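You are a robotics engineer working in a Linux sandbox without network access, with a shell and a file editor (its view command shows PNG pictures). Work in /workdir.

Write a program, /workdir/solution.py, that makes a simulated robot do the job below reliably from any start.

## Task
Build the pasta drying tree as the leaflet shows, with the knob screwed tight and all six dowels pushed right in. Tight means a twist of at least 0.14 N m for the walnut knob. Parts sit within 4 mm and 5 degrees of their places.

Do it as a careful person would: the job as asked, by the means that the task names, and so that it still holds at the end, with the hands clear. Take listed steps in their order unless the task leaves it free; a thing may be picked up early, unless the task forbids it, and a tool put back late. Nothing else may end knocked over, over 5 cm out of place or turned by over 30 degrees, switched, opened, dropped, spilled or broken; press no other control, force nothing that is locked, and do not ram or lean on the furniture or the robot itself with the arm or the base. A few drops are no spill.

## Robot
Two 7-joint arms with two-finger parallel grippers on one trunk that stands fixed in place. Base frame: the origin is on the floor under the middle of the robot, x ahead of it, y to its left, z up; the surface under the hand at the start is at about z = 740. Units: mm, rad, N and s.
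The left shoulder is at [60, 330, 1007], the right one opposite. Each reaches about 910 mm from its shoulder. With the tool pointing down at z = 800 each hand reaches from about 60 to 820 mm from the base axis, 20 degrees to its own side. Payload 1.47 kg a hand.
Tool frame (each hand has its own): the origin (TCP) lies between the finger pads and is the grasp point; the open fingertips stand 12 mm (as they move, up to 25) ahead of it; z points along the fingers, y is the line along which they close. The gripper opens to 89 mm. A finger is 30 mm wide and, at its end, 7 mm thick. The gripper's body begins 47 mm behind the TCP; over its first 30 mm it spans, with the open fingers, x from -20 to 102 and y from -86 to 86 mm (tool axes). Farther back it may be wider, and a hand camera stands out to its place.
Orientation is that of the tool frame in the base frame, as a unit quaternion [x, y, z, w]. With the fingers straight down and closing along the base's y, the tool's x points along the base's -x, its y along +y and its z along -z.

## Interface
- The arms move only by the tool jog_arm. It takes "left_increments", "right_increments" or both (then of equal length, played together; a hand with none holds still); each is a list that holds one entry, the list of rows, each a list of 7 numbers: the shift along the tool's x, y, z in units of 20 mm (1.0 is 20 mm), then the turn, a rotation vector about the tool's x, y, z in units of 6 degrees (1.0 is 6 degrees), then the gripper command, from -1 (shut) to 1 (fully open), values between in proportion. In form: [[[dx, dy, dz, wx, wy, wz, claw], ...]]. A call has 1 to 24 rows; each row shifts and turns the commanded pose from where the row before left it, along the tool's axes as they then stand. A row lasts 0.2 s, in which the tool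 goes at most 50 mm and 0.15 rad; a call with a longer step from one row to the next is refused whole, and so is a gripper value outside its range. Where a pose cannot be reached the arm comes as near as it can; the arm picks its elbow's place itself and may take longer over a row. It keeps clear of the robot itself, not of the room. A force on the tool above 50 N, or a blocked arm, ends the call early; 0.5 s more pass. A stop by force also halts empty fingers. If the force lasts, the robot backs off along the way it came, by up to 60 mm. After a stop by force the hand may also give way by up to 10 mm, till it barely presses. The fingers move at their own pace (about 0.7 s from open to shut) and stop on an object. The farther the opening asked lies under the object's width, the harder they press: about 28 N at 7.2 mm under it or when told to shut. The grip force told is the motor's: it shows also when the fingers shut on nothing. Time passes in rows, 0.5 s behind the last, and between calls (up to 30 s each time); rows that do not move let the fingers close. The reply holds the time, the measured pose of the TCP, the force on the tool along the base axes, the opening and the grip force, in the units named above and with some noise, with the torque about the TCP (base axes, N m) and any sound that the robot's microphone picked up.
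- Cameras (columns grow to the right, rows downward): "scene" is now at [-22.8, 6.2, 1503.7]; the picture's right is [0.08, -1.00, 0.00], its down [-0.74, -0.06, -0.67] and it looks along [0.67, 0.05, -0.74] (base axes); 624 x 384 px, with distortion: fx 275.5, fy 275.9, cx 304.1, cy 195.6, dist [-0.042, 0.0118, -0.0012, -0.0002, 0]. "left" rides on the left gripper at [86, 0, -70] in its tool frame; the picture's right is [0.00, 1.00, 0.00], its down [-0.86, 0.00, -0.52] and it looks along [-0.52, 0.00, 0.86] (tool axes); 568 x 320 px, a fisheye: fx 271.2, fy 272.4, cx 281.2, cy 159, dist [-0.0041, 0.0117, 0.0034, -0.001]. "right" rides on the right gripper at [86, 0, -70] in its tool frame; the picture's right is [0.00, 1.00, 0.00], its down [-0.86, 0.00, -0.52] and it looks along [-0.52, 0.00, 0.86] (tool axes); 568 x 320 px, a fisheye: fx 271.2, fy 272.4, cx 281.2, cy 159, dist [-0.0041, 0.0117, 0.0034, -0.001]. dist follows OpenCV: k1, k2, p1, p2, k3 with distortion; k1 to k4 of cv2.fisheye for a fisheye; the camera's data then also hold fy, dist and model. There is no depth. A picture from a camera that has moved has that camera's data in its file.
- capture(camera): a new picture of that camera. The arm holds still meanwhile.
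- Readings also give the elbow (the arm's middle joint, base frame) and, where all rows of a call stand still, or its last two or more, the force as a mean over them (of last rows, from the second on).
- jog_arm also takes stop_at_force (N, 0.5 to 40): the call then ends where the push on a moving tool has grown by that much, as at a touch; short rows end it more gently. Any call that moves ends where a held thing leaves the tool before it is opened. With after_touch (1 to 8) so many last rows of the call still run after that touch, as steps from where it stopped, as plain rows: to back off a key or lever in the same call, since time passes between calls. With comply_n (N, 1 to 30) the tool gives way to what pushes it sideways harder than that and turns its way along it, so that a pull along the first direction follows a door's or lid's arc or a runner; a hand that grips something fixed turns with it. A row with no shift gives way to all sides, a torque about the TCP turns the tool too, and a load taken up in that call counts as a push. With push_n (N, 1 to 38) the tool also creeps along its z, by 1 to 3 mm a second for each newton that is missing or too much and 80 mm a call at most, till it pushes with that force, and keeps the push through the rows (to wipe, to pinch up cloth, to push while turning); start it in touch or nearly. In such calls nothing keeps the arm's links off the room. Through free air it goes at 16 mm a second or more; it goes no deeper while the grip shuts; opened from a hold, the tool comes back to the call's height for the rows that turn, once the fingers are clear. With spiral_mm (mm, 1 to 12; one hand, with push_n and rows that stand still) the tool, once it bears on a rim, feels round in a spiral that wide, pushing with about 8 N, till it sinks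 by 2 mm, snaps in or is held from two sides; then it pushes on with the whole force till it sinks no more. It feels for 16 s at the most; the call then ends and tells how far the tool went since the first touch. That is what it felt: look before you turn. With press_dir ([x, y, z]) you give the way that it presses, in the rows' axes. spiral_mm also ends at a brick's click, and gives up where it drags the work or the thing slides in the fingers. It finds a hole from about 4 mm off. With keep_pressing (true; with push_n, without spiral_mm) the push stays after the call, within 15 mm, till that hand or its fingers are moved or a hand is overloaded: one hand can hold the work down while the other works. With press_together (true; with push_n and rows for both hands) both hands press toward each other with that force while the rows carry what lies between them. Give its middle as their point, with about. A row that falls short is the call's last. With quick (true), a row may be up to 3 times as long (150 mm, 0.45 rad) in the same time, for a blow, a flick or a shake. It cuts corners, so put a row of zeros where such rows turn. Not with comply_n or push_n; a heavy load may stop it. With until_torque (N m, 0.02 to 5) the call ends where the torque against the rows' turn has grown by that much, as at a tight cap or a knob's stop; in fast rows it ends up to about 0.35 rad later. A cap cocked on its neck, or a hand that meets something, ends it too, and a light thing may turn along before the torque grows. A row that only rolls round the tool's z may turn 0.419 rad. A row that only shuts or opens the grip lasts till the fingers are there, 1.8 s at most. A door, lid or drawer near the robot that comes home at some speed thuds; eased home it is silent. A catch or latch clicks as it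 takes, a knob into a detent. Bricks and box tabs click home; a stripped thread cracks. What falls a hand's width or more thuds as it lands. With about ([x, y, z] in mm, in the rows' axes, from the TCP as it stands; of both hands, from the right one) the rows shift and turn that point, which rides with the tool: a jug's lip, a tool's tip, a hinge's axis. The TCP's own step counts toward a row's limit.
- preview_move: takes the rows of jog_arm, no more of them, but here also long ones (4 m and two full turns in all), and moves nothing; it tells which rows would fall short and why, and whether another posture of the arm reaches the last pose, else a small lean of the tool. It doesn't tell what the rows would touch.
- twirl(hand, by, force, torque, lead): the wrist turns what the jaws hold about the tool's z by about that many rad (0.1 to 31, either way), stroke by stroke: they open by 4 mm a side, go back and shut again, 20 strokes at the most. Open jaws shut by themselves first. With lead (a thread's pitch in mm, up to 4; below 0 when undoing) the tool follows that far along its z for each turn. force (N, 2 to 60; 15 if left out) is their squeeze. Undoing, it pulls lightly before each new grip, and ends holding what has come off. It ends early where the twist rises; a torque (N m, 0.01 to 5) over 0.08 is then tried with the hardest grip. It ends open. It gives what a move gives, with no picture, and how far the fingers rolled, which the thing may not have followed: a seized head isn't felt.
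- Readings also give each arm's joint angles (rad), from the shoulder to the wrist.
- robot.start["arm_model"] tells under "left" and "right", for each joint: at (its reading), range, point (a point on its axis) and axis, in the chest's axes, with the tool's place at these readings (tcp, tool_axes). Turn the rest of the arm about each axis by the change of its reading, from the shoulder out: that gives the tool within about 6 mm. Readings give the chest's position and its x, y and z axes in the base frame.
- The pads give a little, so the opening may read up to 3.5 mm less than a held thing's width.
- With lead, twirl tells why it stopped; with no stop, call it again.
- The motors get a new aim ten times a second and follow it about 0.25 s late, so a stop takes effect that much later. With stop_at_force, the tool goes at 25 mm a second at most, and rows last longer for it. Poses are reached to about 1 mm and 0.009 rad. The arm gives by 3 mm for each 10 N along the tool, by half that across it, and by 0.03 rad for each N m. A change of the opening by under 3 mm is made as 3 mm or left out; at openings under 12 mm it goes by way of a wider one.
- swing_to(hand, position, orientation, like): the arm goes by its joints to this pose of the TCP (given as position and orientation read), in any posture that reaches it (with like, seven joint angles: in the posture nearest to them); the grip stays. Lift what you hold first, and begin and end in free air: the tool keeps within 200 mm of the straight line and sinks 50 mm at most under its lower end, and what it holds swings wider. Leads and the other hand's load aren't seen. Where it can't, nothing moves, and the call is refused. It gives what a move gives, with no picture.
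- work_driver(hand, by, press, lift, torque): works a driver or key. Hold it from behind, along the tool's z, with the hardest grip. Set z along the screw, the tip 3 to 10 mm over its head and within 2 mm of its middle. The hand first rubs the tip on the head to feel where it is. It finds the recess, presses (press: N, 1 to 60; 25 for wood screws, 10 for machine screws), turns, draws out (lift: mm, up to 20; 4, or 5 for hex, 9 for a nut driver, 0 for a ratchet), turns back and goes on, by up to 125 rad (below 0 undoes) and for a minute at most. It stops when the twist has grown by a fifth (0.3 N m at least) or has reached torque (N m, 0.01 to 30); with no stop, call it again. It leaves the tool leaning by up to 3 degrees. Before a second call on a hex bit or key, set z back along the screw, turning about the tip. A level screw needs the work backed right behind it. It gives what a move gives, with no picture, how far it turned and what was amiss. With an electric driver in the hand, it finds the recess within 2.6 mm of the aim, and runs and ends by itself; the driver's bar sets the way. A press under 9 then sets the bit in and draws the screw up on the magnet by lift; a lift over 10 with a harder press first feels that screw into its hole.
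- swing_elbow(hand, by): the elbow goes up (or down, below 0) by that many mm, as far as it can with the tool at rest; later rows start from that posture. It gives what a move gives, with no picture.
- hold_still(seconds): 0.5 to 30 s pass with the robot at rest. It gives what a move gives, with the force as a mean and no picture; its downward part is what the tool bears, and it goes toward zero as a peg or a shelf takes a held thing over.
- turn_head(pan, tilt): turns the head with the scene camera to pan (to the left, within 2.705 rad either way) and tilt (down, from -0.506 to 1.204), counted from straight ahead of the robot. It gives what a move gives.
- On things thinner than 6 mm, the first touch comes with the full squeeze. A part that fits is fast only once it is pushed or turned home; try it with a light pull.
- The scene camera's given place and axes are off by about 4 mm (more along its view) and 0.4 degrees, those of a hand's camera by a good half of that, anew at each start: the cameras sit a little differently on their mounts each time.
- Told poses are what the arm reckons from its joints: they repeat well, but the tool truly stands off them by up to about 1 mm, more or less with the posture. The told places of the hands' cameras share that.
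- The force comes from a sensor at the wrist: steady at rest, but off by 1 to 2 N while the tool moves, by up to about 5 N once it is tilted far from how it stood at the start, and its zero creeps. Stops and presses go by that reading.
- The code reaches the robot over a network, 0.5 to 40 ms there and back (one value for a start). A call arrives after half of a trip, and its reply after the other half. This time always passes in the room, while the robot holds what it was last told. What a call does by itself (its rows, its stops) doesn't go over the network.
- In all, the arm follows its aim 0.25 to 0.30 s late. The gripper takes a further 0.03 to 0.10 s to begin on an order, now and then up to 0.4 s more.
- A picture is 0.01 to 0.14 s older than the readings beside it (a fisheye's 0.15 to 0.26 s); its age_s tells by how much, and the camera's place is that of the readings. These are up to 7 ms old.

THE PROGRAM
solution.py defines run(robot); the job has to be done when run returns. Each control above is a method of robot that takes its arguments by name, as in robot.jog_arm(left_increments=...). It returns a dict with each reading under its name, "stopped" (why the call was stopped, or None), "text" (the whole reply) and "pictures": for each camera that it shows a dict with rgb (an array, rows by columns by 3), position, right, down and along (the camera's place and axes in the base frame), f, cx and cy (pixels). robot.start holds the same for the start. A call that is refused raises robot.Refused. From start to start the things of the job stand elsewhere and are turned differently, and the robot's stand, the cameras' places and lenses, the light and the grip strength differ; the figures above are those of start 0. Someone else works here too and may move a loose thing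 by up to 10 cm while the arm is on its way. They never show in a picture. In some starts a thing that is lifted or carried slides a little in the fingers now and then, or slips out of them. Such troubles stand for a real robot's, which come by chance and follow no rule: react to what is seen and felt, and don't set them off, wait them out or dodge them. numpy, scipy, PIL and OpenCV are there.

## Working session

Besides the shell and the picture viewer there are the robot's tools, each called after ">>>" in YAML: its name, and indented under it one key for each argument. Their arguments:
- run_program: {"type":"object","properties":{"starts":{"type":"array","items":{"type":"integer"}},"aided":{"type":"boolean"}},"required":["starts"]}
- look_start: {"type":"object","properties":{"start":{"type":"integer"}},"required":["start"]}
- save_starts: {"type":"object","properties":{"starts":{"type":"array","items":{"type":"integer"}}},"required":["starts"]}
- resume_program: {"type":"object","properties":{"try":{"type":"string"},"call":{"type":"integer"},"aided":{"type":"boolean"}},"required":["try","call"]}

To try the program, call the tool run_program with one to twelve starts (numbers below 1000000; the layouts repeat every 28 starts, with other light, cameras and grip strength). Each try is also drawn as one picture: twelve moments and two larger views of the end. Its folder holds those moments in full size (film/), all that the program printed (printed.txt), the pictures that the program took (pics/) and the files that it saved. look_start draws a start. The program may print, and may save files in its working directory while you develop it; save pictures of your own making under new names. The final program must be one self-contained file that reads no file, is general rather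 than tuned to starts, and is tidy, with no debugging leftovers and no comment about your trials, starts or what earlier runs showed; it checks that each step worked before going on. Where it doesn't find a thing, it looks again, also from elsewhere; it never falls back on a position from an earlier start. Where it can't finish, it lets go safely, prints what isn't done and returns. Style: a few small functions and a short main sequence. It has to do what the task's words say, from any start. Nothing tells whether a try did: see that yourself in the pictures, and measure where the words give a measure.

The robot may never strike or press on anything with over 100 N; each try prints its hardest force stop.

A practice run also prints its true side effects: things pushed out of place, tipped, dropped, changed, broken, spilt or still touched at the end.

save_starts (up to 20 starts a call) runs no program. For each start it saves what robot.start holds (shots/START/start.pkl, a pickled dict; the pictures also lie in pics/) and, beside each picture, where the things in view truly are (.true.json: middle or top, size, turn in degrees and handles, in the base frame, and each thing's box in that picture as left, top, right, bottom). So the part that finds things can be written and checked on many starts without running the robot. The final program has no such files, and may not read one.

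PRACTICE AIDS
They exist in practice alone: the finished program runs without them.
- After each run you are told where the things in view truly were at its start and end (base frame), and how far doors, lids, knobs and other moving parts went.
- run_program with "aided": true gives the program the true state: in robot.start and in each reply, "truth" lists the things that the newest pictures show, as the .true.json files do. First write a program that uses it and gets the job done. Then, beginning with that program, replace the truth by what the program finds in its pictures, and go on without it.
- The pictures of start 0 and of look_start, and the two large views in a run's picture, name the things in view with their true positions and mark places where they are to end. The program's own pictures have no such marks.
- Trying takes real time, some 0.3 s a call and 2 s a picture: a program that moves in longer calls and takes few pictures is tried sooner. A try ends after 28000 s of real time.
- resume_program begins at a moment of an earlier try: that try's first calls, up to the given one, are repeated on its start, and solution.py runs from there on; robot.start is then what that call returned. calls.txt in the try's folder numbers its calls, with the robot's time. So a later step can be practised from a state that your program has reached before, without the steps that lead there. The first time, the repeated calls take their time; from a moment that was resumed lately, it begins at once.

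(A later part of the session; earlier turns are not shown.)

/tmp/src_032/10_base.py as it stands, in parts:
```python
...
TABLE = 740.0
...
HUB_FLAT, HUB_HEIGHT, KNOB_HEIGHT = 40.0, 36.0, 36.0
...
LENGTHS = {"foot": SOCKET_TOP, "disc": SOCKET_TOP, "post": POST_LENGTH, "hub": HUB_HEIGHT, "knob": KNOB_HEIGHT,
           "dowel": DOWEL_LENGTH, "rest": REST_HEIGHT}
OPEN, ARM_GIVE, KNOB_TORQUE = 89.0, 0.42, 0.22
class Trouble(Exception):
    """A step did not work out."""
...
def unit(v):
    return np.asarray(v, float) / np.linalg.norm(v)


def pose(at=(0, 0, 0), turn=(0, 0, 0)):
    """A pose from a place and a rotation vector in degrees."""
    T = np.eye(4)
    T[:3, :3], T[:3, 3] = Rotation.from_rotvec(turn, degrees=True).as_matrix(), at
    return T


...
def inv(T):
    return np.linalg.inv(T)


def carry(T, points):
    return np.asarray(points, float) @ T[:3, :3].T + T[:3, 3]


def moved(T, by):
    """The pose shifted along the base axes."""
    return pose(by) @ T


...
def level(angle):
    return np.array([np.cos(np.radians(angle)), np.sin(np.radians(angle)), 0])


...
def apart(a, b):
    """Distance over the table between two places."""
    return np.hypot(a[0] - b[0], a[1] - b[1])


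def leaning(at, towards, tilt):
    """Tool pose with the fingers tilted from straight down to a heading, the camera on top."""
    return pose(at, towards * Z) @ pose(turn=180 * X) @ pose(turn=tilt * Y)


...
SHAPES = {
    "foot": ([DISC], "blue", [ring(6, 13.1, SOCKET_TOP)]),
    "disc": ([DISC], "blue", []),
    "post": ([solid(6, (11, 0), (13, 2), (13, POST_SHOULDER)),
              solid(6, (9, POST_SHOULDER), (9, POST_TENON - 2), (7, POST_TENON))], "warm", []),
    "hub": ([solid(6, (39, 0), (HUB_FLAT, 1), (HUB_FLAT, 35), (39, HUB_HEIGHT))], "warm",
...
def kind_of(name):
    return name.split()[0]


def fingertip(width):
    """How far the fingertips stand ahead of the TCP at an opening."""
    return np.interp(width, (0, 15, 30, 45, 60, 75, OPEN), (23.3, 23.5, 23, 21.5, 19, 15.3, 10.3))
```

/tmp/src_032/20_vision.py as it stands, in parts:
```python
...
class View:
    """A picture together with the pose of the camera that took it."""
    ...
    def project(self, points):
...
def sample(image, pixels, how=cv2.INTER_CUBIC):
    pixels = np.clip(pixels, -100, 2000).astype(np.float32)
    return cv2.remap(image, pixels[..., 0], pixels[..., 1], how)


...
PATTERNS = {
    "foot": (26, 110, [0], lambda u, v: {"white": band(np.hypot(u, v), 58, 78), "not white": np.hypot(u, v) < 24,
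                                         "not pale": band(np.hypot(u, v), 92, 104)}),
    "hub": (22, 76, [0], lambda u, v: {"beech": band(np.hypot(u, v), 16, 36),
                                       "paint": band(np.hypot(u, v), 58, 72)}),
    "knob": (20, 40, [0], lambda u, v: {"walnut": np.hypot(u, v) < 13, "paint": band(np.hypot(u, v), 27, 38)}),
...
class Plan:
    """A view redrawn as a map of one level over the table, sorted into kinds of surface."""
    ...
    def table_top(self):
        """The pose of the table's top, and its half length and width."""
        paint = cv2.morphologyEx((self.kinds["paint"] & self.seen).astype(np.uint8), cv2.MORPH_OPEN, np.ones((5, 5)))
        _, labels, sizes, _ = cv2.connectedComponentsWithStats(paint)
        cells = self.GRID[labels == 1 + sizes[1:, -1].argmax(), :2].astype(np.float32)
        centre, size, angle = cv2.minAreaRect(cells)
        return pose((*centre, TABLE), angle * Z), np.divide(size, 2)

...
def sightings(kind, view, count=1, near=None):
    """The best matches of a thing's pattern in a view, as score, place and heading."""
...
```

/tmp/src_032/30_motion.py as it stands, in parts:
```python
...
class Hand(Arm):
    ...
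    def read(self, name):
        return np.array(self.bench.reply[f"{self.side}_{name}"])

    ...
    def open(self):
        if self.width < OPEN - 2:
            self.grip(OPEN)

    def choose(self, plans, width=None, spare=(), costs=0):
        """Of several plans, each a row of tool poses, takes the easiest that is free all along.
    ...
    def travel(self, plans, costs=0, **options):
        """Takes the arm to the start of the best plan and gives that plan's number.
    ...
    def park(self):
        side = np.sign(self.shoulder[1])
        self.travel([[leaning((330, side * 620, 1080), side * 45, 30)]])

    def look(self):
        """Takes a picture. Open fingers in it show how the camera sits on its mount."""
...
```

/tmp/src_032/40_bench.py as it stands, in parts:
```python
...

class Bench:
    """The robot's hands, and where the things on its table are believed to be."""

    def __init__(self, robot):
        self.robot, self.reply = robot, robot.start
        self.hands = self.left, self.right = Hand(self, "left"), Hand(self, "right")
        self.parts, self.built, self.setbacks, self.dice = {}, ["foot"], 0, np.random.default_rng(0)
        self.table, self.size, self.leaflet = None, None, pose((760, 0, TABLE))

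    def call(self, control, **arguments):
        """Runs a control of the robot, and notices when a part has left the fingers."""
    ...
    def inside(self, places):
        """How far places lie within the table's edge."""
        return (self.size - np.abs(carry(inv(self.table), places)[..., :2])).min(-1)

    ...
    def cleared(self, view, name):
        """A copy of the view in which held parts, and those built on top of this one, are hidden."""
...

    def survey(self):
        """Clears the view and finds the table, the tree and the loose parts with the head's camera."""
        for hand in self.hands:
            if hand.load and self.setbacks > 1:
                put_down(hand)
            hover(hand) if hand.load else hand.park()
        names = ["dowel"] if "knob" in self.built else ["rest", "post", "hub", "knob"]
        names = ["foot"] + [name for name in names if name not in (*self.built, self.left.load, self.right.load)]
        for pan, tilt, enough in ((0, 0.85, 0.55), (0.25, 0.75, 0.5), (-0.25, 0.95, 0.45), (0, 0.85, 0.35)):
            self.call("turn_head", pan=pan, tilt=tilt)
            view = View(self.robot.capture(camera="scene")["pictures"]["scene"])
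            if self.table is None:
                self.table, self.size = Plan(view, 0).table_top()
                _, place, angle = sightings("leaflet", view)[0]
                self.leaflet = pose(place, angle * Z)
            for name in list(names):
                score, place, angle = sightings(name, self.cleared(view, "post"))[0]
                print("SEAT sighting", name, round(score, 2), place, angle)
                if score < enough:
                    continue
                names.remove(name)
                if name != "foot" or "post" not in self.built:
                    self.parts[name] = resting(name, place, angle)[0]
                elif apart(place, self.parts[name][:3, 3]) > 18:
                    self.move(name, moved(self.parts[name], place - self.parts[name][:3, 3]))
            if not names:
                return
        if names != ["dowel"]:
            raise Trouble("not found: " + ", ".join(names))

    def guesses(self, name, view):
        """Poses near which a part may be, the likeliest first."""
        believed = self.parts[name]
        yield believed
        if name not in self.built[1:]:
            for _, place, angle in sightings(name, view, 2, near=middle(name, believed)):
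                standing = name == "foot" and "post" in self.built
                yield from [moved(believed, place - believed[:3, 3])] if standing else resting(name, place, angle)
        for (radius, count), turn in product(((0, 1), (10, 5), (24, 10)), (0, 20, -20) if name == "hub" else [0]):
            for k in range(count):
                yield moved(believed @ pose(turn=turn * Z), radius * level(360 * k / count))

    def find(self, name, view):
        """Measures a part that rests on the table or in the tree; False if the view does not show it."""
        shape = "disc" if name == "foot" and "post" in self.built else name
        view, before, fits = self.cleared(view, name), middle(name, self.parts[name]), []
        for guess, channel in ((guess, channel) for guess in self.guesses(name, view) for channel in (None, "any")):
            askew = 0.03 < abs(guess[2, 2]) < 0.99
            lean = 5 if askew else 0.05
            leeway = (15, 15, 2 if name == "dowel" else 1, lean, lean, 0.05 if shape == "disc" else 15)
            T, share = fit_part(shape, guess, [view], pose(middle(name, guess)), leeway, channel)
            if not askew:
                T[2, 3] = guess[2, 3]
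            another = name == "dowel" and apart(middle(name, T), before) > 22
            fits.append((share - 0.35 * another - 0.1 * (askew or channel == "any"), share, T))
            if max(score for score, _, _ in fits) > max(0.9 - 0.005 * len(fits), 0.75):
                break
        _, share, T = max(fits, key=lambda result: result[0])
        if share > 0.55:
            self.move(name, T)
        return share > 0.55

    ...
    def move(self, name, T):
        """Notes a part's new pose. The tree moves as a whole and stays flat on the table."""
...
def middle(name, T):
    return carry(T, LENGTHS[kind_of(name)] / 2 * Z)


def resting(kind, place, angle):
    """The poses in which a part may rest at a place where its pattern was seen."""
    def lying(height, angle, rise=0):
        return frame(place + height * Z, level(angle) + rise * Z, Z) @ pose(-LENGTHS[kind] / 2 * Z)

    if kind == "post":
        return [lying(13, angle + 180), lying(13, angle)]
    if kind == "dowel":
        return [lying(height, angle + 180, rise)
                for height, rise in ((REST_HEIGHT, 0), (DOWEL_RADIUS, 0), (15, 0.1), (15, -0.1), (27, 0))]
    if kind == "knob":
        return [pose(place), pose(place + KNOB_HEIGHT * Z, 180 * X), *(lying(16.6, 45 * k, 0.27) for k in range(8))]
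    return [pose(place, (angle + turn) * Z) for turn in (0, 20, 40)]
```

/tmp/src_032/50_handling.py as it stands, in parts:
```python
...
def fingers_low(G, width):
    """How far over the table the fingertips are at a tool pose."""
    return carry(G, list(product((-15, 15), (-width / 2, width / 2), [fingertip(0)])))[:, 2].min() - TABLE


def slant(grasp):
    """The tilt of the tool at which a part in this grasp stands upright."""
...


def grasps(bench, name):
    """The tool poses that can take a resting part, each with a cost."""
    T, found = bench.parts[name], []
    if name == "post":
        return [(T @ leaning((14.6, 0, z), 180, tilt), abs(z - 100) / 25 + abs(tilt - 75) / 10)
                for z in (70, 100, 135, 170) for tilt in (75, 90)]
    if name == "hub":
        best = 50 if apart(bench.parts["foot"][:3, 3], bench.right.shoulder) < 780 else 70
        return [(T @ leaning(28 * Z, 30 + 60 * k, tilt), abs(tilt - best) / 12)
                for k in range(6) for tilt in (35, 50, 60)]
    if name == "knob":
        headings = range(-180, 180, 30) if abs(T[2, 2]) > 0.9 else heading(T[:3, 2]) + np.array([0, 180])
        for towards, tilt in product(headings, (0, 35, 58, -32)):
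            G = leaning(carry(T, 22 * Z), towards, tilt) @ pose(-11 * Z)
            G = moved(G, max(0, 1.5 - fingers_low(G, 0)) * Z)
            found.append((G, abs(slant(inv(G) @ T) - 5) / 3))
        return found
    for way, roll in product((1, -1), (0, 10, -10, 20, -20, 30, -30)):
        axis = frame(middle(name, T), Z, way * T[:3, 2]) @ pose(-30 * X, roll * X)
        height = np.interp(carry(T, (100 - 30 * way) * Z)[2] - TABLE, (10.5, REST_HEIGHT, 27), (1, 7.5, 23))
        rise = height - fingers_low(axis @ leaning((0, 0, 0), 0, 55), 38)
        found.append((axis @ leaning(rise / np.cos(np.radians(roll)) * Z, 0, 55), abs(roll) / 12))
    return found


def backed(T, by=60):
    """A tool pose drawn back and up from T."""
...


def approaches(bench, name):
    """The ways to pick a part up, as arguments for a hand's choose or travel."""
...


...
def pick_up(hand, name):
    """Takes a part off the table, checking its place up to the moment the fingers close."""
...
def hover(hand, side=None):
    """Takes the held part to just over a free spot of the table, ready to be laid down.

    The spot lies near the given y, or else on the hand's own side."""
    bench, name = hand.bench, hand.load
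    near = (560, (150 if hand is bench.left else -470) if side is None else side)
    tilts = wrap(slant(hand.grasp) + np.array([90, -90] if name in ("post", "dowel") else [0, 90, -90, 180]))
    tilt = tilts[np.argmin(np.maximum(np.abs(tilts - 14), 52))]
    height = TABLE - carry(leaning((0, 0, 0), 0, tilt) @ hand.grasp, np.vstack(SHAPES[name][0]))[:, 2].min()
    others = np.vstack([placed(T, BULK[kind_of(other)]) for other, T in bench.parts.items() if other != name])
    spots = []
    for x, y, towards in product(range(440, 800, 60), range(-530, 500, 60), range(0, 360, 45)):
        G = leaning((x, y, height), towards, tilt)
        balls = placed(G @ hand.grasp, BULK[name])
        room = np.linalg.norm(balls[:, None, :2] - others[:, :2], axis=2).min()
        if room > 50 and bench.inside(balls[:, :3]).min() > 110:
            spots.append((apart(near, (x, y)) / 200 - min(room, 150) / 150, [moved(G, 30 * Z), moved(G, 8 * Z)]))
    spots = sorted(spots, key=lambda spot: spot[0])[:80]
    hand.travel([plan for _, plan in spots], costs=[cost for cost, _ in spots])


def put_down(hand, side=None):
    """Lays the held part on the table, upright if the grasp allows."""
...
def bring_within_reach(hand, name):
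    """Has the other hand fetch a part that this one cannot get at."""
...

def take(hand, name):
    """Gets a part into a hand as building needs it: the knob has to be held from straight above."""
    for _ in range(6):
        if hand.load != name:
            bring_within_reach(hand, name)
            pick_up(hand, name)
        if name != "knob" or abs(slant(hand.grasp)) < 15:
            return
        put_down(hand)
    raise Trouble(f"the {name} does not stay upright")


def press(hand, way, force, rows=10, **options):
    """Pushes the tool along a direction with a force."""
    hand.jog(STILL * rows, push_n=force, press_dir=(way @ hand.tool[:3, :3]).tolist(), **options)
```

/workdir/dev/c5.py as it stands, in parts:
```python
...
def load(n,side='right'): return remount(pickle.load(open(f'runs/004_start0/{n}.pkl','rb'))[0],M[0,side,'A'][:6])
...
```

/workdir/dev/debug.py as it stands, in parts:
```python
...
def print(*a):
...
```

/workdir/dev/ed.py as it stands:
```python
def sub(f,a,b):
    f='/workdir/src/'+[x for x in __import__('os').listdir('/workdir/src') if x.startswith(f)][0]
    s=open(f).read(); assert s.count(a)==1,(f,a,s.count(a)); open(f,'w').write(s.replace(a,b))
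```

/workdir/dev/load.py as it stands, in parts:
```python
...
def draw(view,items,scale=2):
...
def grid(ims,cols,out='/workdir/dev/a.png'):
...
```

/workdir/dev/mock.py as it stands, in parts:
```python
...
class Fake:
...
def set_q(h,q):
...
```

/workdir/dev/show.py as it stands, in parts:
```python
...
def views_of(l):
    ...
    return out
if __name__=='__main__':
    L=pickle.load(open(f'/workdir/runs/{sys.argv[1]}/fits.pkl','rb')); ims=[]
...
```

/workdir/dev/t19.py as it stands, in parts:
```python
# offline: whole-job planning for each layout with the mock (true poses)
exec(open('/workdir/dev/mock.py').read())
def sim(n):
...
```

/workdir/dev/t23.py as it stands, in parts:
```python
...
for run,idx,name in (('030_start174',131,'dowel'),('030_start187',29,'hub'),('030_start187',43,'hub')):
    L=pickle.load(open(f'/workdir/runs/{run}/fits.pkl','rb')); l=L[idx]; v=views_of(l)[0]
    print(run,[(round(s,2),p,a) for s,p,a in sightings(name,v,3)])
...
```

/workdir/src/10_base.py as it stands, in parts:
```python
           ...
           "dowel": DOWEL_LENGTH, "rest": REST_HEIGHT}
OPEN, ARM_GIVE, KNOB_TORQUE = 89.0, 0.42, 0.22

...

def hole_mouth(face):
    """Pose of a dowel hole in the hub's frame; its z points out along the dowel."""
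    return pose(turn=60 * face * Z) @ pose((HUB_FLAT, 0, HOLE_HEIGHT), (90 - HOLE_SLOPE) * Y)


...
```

```bash
cd /workdir && cat dev/load.py | head -40; cat dev/mock.py; python - <<'E'
exec(open('/workdir/dev/show.py').read().split("if __name__")[0])
ims=[]
for s,i in ((226,23),(251,17),(236,3),(236,87)):
    L=pickle.load(open(f'runs/032_start{s}/fits.pkl','rb'))
    v=views_of(L[i])[0]; ims.append(draw(v,[(kind_of(L[i]['name']),L[i]['T0'])],1.2))
grid(ims,2)
E
```

```text
import glob,sys,pickle,json
for f in sorted(glob.glob('/workdir/src/*.py')): exec(compile(open(f).read(),f,'exec'))
np.set_printoptions(precision=2,suppress=True,linewidth=170)
def draw(view,items,scale=2):
    im=cv2.resize(view.lens['rgb'][...,::-1],None,fx=scale,fy=scale,interpolation=cv2.INTER_CUBIC)
    m=cv2.resize(view.clear,None,fx=scale,fy=scale,interpolation=cv2.INTER_NEAREST)==0
    im[m]=(im[m]*0.7+np.array([70,0,0])).clip(0,255)
    for name,T in items:
        ed=outline(name,carry(inv(T),view.camera[:3,3])) if isinstance(name,str) else name
        for (p,a,b),ch in ed:
            f,n,iv,g=view.edges(carry(T,p),a@T[:3,:3].T,b@T[:3,:3].T,ch,2)
            at=view.project(carry(T,p)); ok=g&(np.linalg.norm(f-at,axis=1)<1)
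            for (u,v),o,i in zip(at,ok,iv):
                if abs(u)<3000 and abs(v)<3000:
                    cv2.circle(im,(int(((u+.5)*scale-.5)*16),int(((v+.5)*scale-.5)*16)),14,(0,255,0) if o else (0,0,255) if i else (255,128,0),-1,cv2.LINE_AA,4)
    return im
def grid(ims,cols,out='/workdir/dev/a.png'):
    h=max(i.shape[0] for i in ims);w=max(i.shape[1] for i in ims)
    W=np.zeros((h*((len(ims)+cols-1)//cols),w*cols,3),np.uint8)
    for k,i in enumerate(ims): W[k//cols*h:k//cols*h+i.shape[0],k%cols*w:k%cols*w+i.shape[1]]=i
    cv2.imwrite(out,W)
exec(open('/workdir/dev/load.py').read())
sys.path.insert(0,'/workdir/dev')
from lay2 import things
class Fake:
    def __init__(s,n): s.start=pickle.load(open(f'/workdir/shots/{n}/start.pkl','rb'))
def truth_parts(n):
    th,dw=things(n); P={}
    for key,name in (('foot','marble foot'),('hub','six-sided hub'),('knob','walnut knob')):
        t=th[name]; P[key]=pose((*t['centre'][:2],TABLE),t['yaw']*Z)
    t=th['beech post']; way=level(t['yaw']); way=way if way[1]<0 else -way
    P['post']=frame(np.array(t['centre'])-158*way,way,Z)
    dw=sorted(dw,key=lambda t:t['centre'][0])
    for i,t in enumerate(dw):
        way=level(t['yaw']+90); P[f'dowel {i}']=frame(np.array(t['centre'])-100*way,way,Z)
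    return P
def parked(n):
    b=Bench(Fake(n)); b.reply=dict(b.reply); b.leaflet=pose((1000,0,TABLE))
    for h in (b.left,b.right):
        s=np.sign(h.shoulder[1]); G=leaning((330,s*620,1080),s*45,30)
        set_q(h,h.choose([[G]])[1])
    return b
def set_q(h,q):
    T=h.chain(q[None])[0][0]; r=h.bench.reply
    r[h.side+'_joint angles']=q.tolist(); r[h.side+'_position']=T[:3,3].tolist(); r[h.side+'_orientation']=Rotation.from_matrix(T[:3,:3]).as_quat().tolist()
```

View /workdir/dev/a.png

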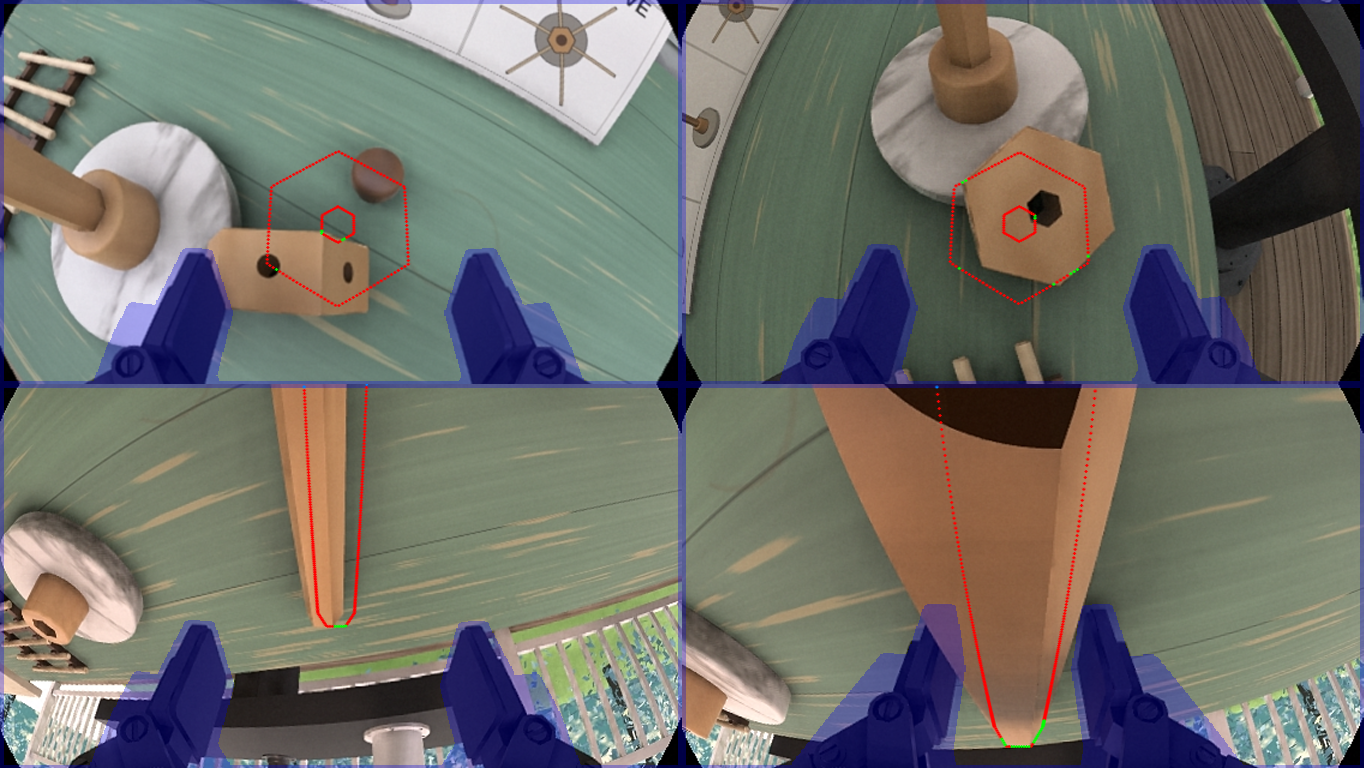

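```bash
cd /workdir && python - <<'E'
import sys; sys.path.insert(0,'dev')
from ed import sub
s=open('src/40_bench.py').read()
i=s.index('def resting(')
s=s[:i]+'''def resting(kind, place, angle, eye=1e6 * Z):
    """The poses in which a part may rest at a place where its pattern was seen from an eye."""
    postures, sight = POSTURES[kind], place + PATTERNS[kind][0] * Z - eye
    return [pose(place + postures[0][0] * Z + sight * (height - postures[0][0]) / sight[2], (angle + turn) * Z)
            @ pose(turn=tilt * Y) @ pose(-LENGTHS[kind] / 2 * Z, roll * Z) for height, turn, tilt, roll in postures]
'''
open('src/40_bench.py','w').write(s)
sub('40','''class Bench:
''','''# The ways a thing may rest, the usual one first: the height of its middle, its heading, tilt and roll.
POSTURES = {
    "foot": [(32, turn, 0, 0) for turn in (0, 20, 40)],
    "rest": [(8.5, 0, 0, 0)],
    "post": [(height, turn, slope - 90, 0) for height, slope in ((13, 0), (33, 8), (33, -8)) for turn in (0, 180)],
    "hub": [(18, turn, 0, 0) for turn in (0, 20, 40)] + [(40, turn, 90, 0) for turn in range(0, 180, 20)]
    + [(34, turn, 20, roll) for turn in range(0, 360, 90) for roll in (0, 20, 40)],
    "knob": [(18, 0, 0, 0), (18, 0, 180, 0)] + [(16.6, turn, 75, 0) for turn in range(0, 360, 45)],
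    "dowel": [(height, 0, slope - 90, 0) for height, slope in ((17, 0), (5, 0), (15, 6), (15, -6), (27, 0))],
}


class Bench:
''')
sub('40','''                standing = name == "foot" and "post" in self.built
                yield from [moved(believed, place - believed[:3, 3])] if standing else resting(name, place, angle)
''','''                if name == "foot" and "post" in self.built:
                    yield moved(believed, place - believed[:3, 3])
                else:
                    yield from resting(name, place, angle, view.camera[:3, 3])
''')
sub('40','''            lean = 5 if askew else 0.05
            leeway = (15, 15, 2 if name == "dowel" else 1, lean, lean, 0.05 if shape == "disc" else 15)
''','''            rise, lean = (8, 8) if askew else (1.5, 0.05)
            leeway = (15, 15, rise, lean, lean, 0.05 if shape == "disc" else 15)
''')
E
cat > dev/t25.py <<'E'
# offline: find() on logged first views of pick_up, against truth
exec(open('/workdir/dev/mock.py').read()); exec(open('/workdir/dev/show.py').read().split("if __name__")[0])
import time
NAMES={'post':'beech post','hub':'six-sided hub','knob':'walnut knob','dowel':'birch'}
def test(run,kinds,show=False,only=None):
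    L=pickle.load(open(f'/workdir/runs/{run}/fits.pkl','rb')); done=set(); ims=[]
    for i,l in enumerate(L):
        if l['where'].startswith('find<pick_up') and l['call'] not in done and l['name'] in kinds and (not only or l['call'] in only):
            done.add(l['call']); v=views_of(l)[0]; name=l['name']
            b=Bench(Fake(0)); b.parts={name:l['T0']}; b.built=['foot']
            t0=time.time(); ok=b.find(name,v); T=b.parts[name]
            ts=[t for t in l['truth'] if NAMES[name] in t['name'] and 'rest' not in t['name']]
            if not ts: print(run,l['call'],name,ok,'no truth'); continue
            t=min(ts,key=lambda t:np.linalg.norm(t['centre']-middle(name,T)))
            err=middle(name,T)-t['centre']; tilt=np.degrees(np.arccos(T[2,2].clip(-1,1)))
            old=max((m for m in L[i:i+200] if m['call']==l['call']),key=lambda m:m['share'])
            if show or not ok or np.linalg.norm(err)>3: print(run,l['call'],name,ok,err,f"tilt {tilt:.0f}/{t['tilt']} {time.time()-t0:.1f}s old {old['share']:.2f}",middle(name,old['T'])-t['centre'],flush=True)
            if show: ims.append(draw(v,[(name,T)],0.8))
    return ims
if __name__=='__main__':
    ims=test('032_start226',['hub'],True,range(100,160))+test('032_start251',['hub'],True,range(120,210))+test('032_start236',['post'],True,range(56,75))
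    grid(ims,3)
E
python dev/t25.py
```

```text
032_start226 100 hub True [ 0.76 -0.23 -0.  ] tilt 90/90 0.3s old 0.21 [  0.11   7.69 -22.  ]
032_start226 117 hub True [ 0.85 -0.15 -0.  ] tilt 90/90 0.3s old 0.23 [  0.15   7.24 -22.  ]
032_start226 134 hub True [ 0.87 -0.32 -0.  ] tilt 90/90 0.3s old 0.20 [  0.01   6.79 -22.  ]
032_start226 151 hub True [ 0.75 -0.23 -0.  ] tilt 90/90 0.3s old 0.23 [  0.2    7.22 -22.  ]
032_start251 123 hub True [-0.21 -1.23 -0.36] tilt 23/24 0.7s old 0.24 [ -5.25  -0.54 -16.  ]
032_start251 149 hub True [ 0.1  -1.31 -0.57] tilt 23/24 0.7s old 0.23 [ -4.83  -0.56 -16.  ]
032_start251 175 hub True [ 0.2  -1.05 -0.56] tilt 24/24 0.7s old 0.25 [ -2.36  -5.52 -16.  ]
032_start251 201 hub True [ 0.01 -1.22 -0.46] tilt 23/24 0.7s old 0.24 [ -2.05  -5.46 -16.  ]
032_start236 56 post True [-1.49  0.67 -0.6 ] tilt 81/81 1.0s old 0.64 [ -0.22  -0.32 -25.  ]
032_start236 59 post True [-1.36  0.45 -0.23] tilt 81/81 1.0s old 0.70 [ -1.47  -2.38 -25.  ]
032_start236 63 post False [ -1.47  -2.38 -25.  ] tilt 90/81 2.4s old 0.47 [ -3.3   -8.95 -25.  ]
032_start236 68 post True [-2.28  0.84 -0.63] tilt 81/81 1.0s old 0.74 [ -0.76  -1.84 -25.  ]
032_start236 73 post False [ -0.76  -1.84 -25.  ] tilt 90/81 2.4s old 0.44 [  8.35  14.76 -25.02]
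```

```bash
cd /workdir && python - <<'E'
import glob,re
rows=[]
for f in sorted(glob.glob('runs/0[12]*/log.txt')+glob.glob('runs/03*/log.txt')):
    t0={};last=None;inj=False
    for l in open(f):
        m=re.match(r'(\d+) t(\d+)/\S+ (\w+) (\w) (\S+)',l)
        if m:
            last=m; ll=l
            if m[5].startswith('grip<pick_up'): t0[m[4]]=int(m[2])
        if 'INJECTED' in l: inj=True
        if 'slipped out' in l:
            if not inj and last and last[4] in t0: rows.append((int(last[2])-t0[last[4]],l.split('the ')[1].split()[0],last[5][:45],f.split('/')[1],re.search(r'\[[^\]]*\] F',ll)[0]))
            inj=False
seen=set()
for r in sorted(rows):
    k=(r[1],r[3].split('_')[1],r[0])
    if k not in seen: seen.add(k); print(*r)
E
```

```text
1 post go<pick_up<take<push_on 031_start214 [ 452.6 -170.3  823.3] F
2 dowel go<pick_up<take<fit_dowel 027_start154 [580.  280.8 841.3] F
2 dowel go<pick_up<take<fit_dowel 030_start171 [740.4 183.4 846. ] F
2 dowel go<pick_up<take<fit_dowel 031_start192 [452.2 364.8 822.9] F
2 dowel go<pick_up<take<fit_dowel 031_start196 [756.4 288.  832. ] F
2 hub go<pick_up<take<push_on 027_start141 [ 537.1 -115.6  837.9] F
2 hub go<pick_up<take<push_on 027_start167 [ 811.9 -195.4  837.8] F
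2 knob go<pick_up<take<set_knob<screw_knob 030_start180 [ 648.3 -523.4  843.2] F
2 knob go<pick_up<take<set_knob<screw_knob 032_start224 [ 734.4 -248.5  836.5] F
2 post go<pick_up<take<push_on 032_start251 [ 603.  -209.8  838.1] F
3 dowel swing<travel<start_dowel<fit_dowel 030_start180 [568.5 162.8 883.4] F
3 knob travel<hover<put_down<take<screw_knob 025_start10 [ 577.7 -477.9  819. ] F
4 dowel swing<travel<start_dowel<fit_dowel 027_start154 [665.2  93.5 993.1] F
4 dowel swing<travel<start_dowel<fit_dowel<fit_dowel 032_start231 [613.7 352.1 857.5] F
4 hub swing<travel<hold_over<push_on 032_start247 [ 794.  -245.   962.9] F
5 dowel swing<travel<start_dowel<fit_dowel 027_start167 [ 492.    20.3 1088.2] F
6 dowel swing<travel<start_dowel<fit_dowel 031_start214 [ 591.1   72.9 1048.6] F
6 knob travel<hover<set_knob<screw_knob 030_start171 [ 620.2 -470.   805.5] F
7 dowel swing<travel<start_dowel<fit_dowel 030_start171 [680.2 153.5 896. ] F
7 knob swing<travel<hold_over<set_knob<screw_knob 030_start173 [ 663.3 -342.2  989.4] F
8 dowel swing<travel<start_dowel<fit_dowel 027_start140 [ 554.2  104.4 1153.6] F
15 dowel swing<travel<start_dowel<fit_dowel<fit_dowel 032_start224 [626.2 109.9 996.2] F
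16 dowel swing<travel<start_dowel<fit_dowel 030_start192 [ 491.4   42.7 1045.7] F
20 dowel go_both<squeeze<start_dowel<fit_dowel 030_start192 [ 513.4  -28.1 1094.2] F
97 knob swing<travel<hover<survey 030_start171 [ 633.5 -457.5  850.8] F
113 dowel swing<travel<hover<survey 030_start192 [560.4  70.  798.4] F
117 dowel swing<travel<hover<put_down<survey 031_start203 [553.6  90.1 879.8] F
298 post travel<hold_over<push_on 025_start17 [ 769.6 -170.2  967.7] F
331 knob travel<hover<put_down<clear_away 025_start2 [ 578.1 -467.4  834.5] F
```

```bash
cd /workdir && python - <<'E'
import sys; sys.path.insert(0,'dev')
from ed import sub
s=open('src/40_bench.py').read()
i=s.index('    def survey(self):'); j=s.index('    def guesses(self, name, view):')
s=s[:i]+'''    def outlooks(self):
        """Views over the table: from the head, then from each free hand."""
        for pan, tilt in ((0, 0.85), (0.25, 0.75)):
            self.call("turn_head", pan=pan, tilt=tilt)
            yield View(self.robot.capture(camera="scene")["pictures"]["scene"])
        for hand, side in zip(self.hands, (1, -1)):
            if not hand.load:
                hand.open()
                hand.travel([[leaning((x, side * 380, 1120), -side * 55, 70)] for x in (560, 500)], costs=(0, 1))
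                view = hand.look()
                hand.park()
                yield view

    def survey(self):
        """Clears the view and finds the table, the tree and the loose parts.

        Where setbacks go on, the lesser matches of a part get their turn too."""
        for hand in self.hands:
            if hand.load and self.setbacks > 1:
                put_down(hand)
            hover(hand) if hand.load else hand.park()
        names = ["dowel"] if "knob" in self.built else ["rest", "post", "hub", "knob"]
        best = {name: 0.4 for name in ["foot"] + names if name not in (*self.built[1:], self.left.load, self.right.load)}
        for view in self.outlooks():
            if self.table is None:
                self.table, self.size = Plan(view, 0).table_top()
                _, place, angle = sightings("leaflet", view)[0]
                self.leaflet = pose(place, angle * Z)
            for name in [name for name, score in best.items() if score < 0.55]:
                score, place, angle = max(sightings(name, self.cleared(view, "post"), 3), key=lambda sighting:
                                          sighting[0] + 0.04 * self.setbacks * self.dice.random())
                print("SEAT sighting", name, round(score, 2), place, angle)
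                if score > best[name] and self.inside(place) > 0:
                    best[name] = score
                    if name != "foot" or "post" not in self.built:
                        self.parts[name] = resting(name, place, angle)[0]
                    elif apart(place, self.parts[name][:3, 3]) > 18:
                        self.move(name, moved(self.parts[name], place - self.parts[name][:3, 3]))
            if min(best.values()) >= 0.55:
                return
        unknown = [name for name in best if name not in (*self.parts, "dowel")]
        if unknown:
            raise Trouble("not found: " + ", ".join(unknown))

'''+s[j:]
open('src/40_bench.py','w').write(s)

sub('50','''        return [(T @ leaning(28 * Z, 30 + 60 * k, tilt), abs(tilt - best) / 12)
                for k in range(6) for tilt in (35, 50, 60)]
''','''        ways = [(T, tilt, abs(tilt - best) / 12) for tilt in (35, 50, 60, 72)] + [(T @ HUB_OVER, 60, 6)]
        for (hub, tilt, cost), towards, short in product(ways, range(30, 390, 60), (0, 9)):
            G = hub @ leaning(28 * Z - short * level(towards), towards, tilt)
            found += [(G, cost + short / 6)] * (fingers_low(G, OPEN + 14) > 3)
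        return found
''')
sub('10','''OPEN, ARM_GIVE''','''OPEN, ARM_GIVE''')
sub('10','''def hole_mouth(face):''','''HUB_OVER = pose(HUB_HEIGHT * Z, 180 * X)


def hole_mouth(face):''')
sub('50','''    height = TABLE - carry(leaning((0, 0, 0), 0, tilt) @ hand.grasp, np.vstack(SHAPES[name][0]))[:, 2].min()
''','''    laid = leaning((0, 0, 0), 0, tilt)
    if name == "hub" and abs((laid @ hand.grasp)[2, 2]) < 0.5:
        laid = pose(turn=30 * X) @ laid
    height = TABLE - carry(laid @ hand.grasp, np.vstack(SHAPES[name][0]))[:, 2].min()
''')
sub('50','''        G = leaning((x, y, height), towards, tilt)
''','''        G = pose((x, y, height), towards * Z) @ laid
''')
s=open('src/50_handling.py').read()
i=s.index('def take(hand, name):'); j=s.index('def press(')
s=s[:i]+'''def find_hub_top(hand):
    """Looks at the loose hub's side: its holes lie nearer to its top than to its underside."""
    bench = hand.bench
    hand.open()
    hand.travel([[bench.parts["hub"] @ side @ pose(turn=towards * Z) @ leaning((-back, 0, 75), 0, tilt)]
                 for side in (np.eye(4), HUB_OVER) for towards in range(0, 360, 30) for back, tilt in ((95, 70), (20, 0))])
    view = hand.look()
    if not bench.find("hub", view):
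        raise Trouble("the hub is not where it was")
    flats = [bench.parts["hub"] @ pose(HUB_FLAT * level(turn), turn * Z) for turn in range(0, 360, 60)]
    flat = max(flats, key=lambda T: unit(carry(inv(T), view.camera[:3, 3]))[0])
    upper, lower = sample(view.rgb, view.project(carry(flat, [[23 * Z, 13 * Z]]))).sum(2)[0]
    print("SEAT top", upper, lower, unit(carry(inv(flat), view.camera[:3, 3])))
    if lower < upper:
        bench.parts["hub"] = bench.parts["hub"] @ HUB_OVER


def take(hand, name):
    """Gets a part into a hand as building needs it: the hub from its top, the knob from straight above."""
    for _ in range(6):
        if hand.load != name:
            bring_within_reach(hand, name)
            if name == "hub":
                find_hub_top(hand)
            pick_up(hand, name)
        if abs(slant(hand.grasp)) <= {"hub": 90, "knob": 15}.get(name, 180):
            return
        put_down(hand)
    raise Trouble(f"the {name} does not stay upright")


'''+s[j:]
open('src/50_handling.py','w').write(s)
E
cat > dev/t26.py <<'E'
# offline: reach of hub grasps over the table for several postures
exec(open('/workdir/dev/mock.py').read())
def bench():
    b=Bench(Fake(0)); b.reply=dict(b.reply); b.leaflet=pose((950,0,TABLE)); b.table,b.size=pose((700,0,TABLE)),np.array([330,700])
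    for h in b.hands:
        s=np.sign(h.shoulder[1]); set_q(h,h.choose([[leaning((330,s*620,1080),s*45,30)]])[1])
    return b
b=bench(); g=np.random.default_rng(1)
for label,mk in (('up',lambda p,a:resting('hub',p,a)[0]),('over',lambda p,a:resting('hub',p,a)[0]@HUB_OVER),('side',lambda p,a:resting('hub',p,a)[3])):
    print(label)
    for x in (420,550,680,800,880,905):
        row=''
        for y in range(600,-601,-150):
            b.parts={'foot':pose((300,0,TABLE)),'hub':mk(np.array([x,y,TABLE]),g.uniform(0,360))}
            w=approaches(b,'hub'); c=''
            for h in b.hands:
                r=h.choose(**w); c+='.' if r is None else 'f' if w['costs'][r[0]]>=6 else h.side[0]
            row+=c+' '
        print(x,row,flush=True)
E
time python dev/t26.py
```

```text
upTraceback (most recent call last):
  File "/workdir/dev/t26.py", line 15, in <module>
    w=approaches(b,'hub'); c=''
  File "/workdir/src/50_handling.py", line 54, in approaches
    options, costs = zip(*grasps(bench, name))
                          ~~~~~~^^^^^^^^^^^^^
  File "/workdir/src/50_handling.py", line 30, in grasps
    found += [(G, cost + short / 6)] * (fingers_low(G, OPEN + 14) > 3)
             ~~~~~~~~~~~~~~~~~~~~~~~~^~~~~~~~~~~~~~~~~~~~~~~~~~~~~~~~~
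TypeError: can't multiply sequence by non-int of type 'numpy.bool'

real	0m0.338s
user	0m0.488s
sys	0m0.047s
```

```bash
cd /workdir && python - <<'E'
import sys; sys.path.insert(0,'dev')
from ed import sub
sub('50','''            found += [(G, cost + short / 6)] * (fingers_low(G, OPEN + 14) > 3)
''','''            if fingers_low(G, 84) > 4:
                found.append((G, cost + short / 6))
''')
sub('50','''    return carry(G, list(product((-15, 15), (-width / 2, width / 2), [fingertip(0)])))[:, 2].min() - TABLE
''','''    corners = product((-15, 15), (-width / 2 - 7, width / 2 + 7), [fingertip(width)])
    return carry(G, list(corners))[:, 2].min() - TABLE
''')
sub('50','leaning((0, 0, 0), 0, 55), 38)','leaning((0, 0, 0), 0, 55), 24)')
sub('50','''    options, costs = zip(*grasps(bench, name))
    return dict(plans=[[backed(G), G, moved(G, 70 * Z)] for G in options], costs=costs,
''','''    options = grasps(bench, name)
    return dict(plans=[[backed(G), G, moved(G, 70 * Z)] for G, _ in options], costs=[cost for _, cost in options],
''')
E
time python dev/t26.py
```

```text
up
420 l. lr lr lr lr lr lr lr .r 
550 l. l. lr lr lr lr lr .r .r 
680 l. l. l. lr lr lr lr .r .r 
800 l. l. l. lr lr lr .r .r .r 
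880 l. l. l. l. .r .r .r .r .r 
905 .. l. l. l. .. .r .r .r .. 
over
420 f. ff ff ff ff ff ff ff .f 
550 f. f. ff ff ff ff ff .f .f 
680 f. f. f. ff ff ff ff .f .f 
800 f. f. f. ff ff ff .f .f .f 
880 f. f. f. f. .. .f .f .f .f 
905 .. f. f. f. .. .f .f .f .. 
side
420 l. l. lf lr lr lr fr .r .r 
550 l. l. lr lr lr lr lr .r .r 
680 f. l. l. lr lr lr .r .r .r 
800 l. l. f. lr lr .f .r .r .r 
880 l. .. l. f. lr .f .. .r .r 
905 .. f. .. .. .. .. .f .r .. 
real	0m22.049s
user	0m20.847s
sys	0m1.208s
```

```bash
cd /workdir && cat > dev/e9.py <<'E'

def _DROP_PLAN(b):
    g=np.random.default_rng(int(abs(b.parts['foot'][:2,3]).sum()*10+abs(b.parts['hub'][:2,3]).sum()*7))
    plan=[('hub',int(g.integers(3,5))),('hub',int(g.integers(3,5)))]
    if g.random()<0.5: plan.insert(0,('post',int(g.integers(2,5))))
    print(plan)
    return plan
def screw_knob(bench):
    bench.right.park(); bench.robot.capture(camera='scene')
def fit_dowel(bench,face): pass
E
cat dev/y.sh; dev/y.sh dev/e9.py
```

```text
#!/bin/sh
# dev/y.sh file : experiment with the debug wrapper
cd /workdir; (cat src/*.py $1; echo "_RESUME=None"; cat dev/debug.py) > solution.py; python -m py_compile solution.py
```

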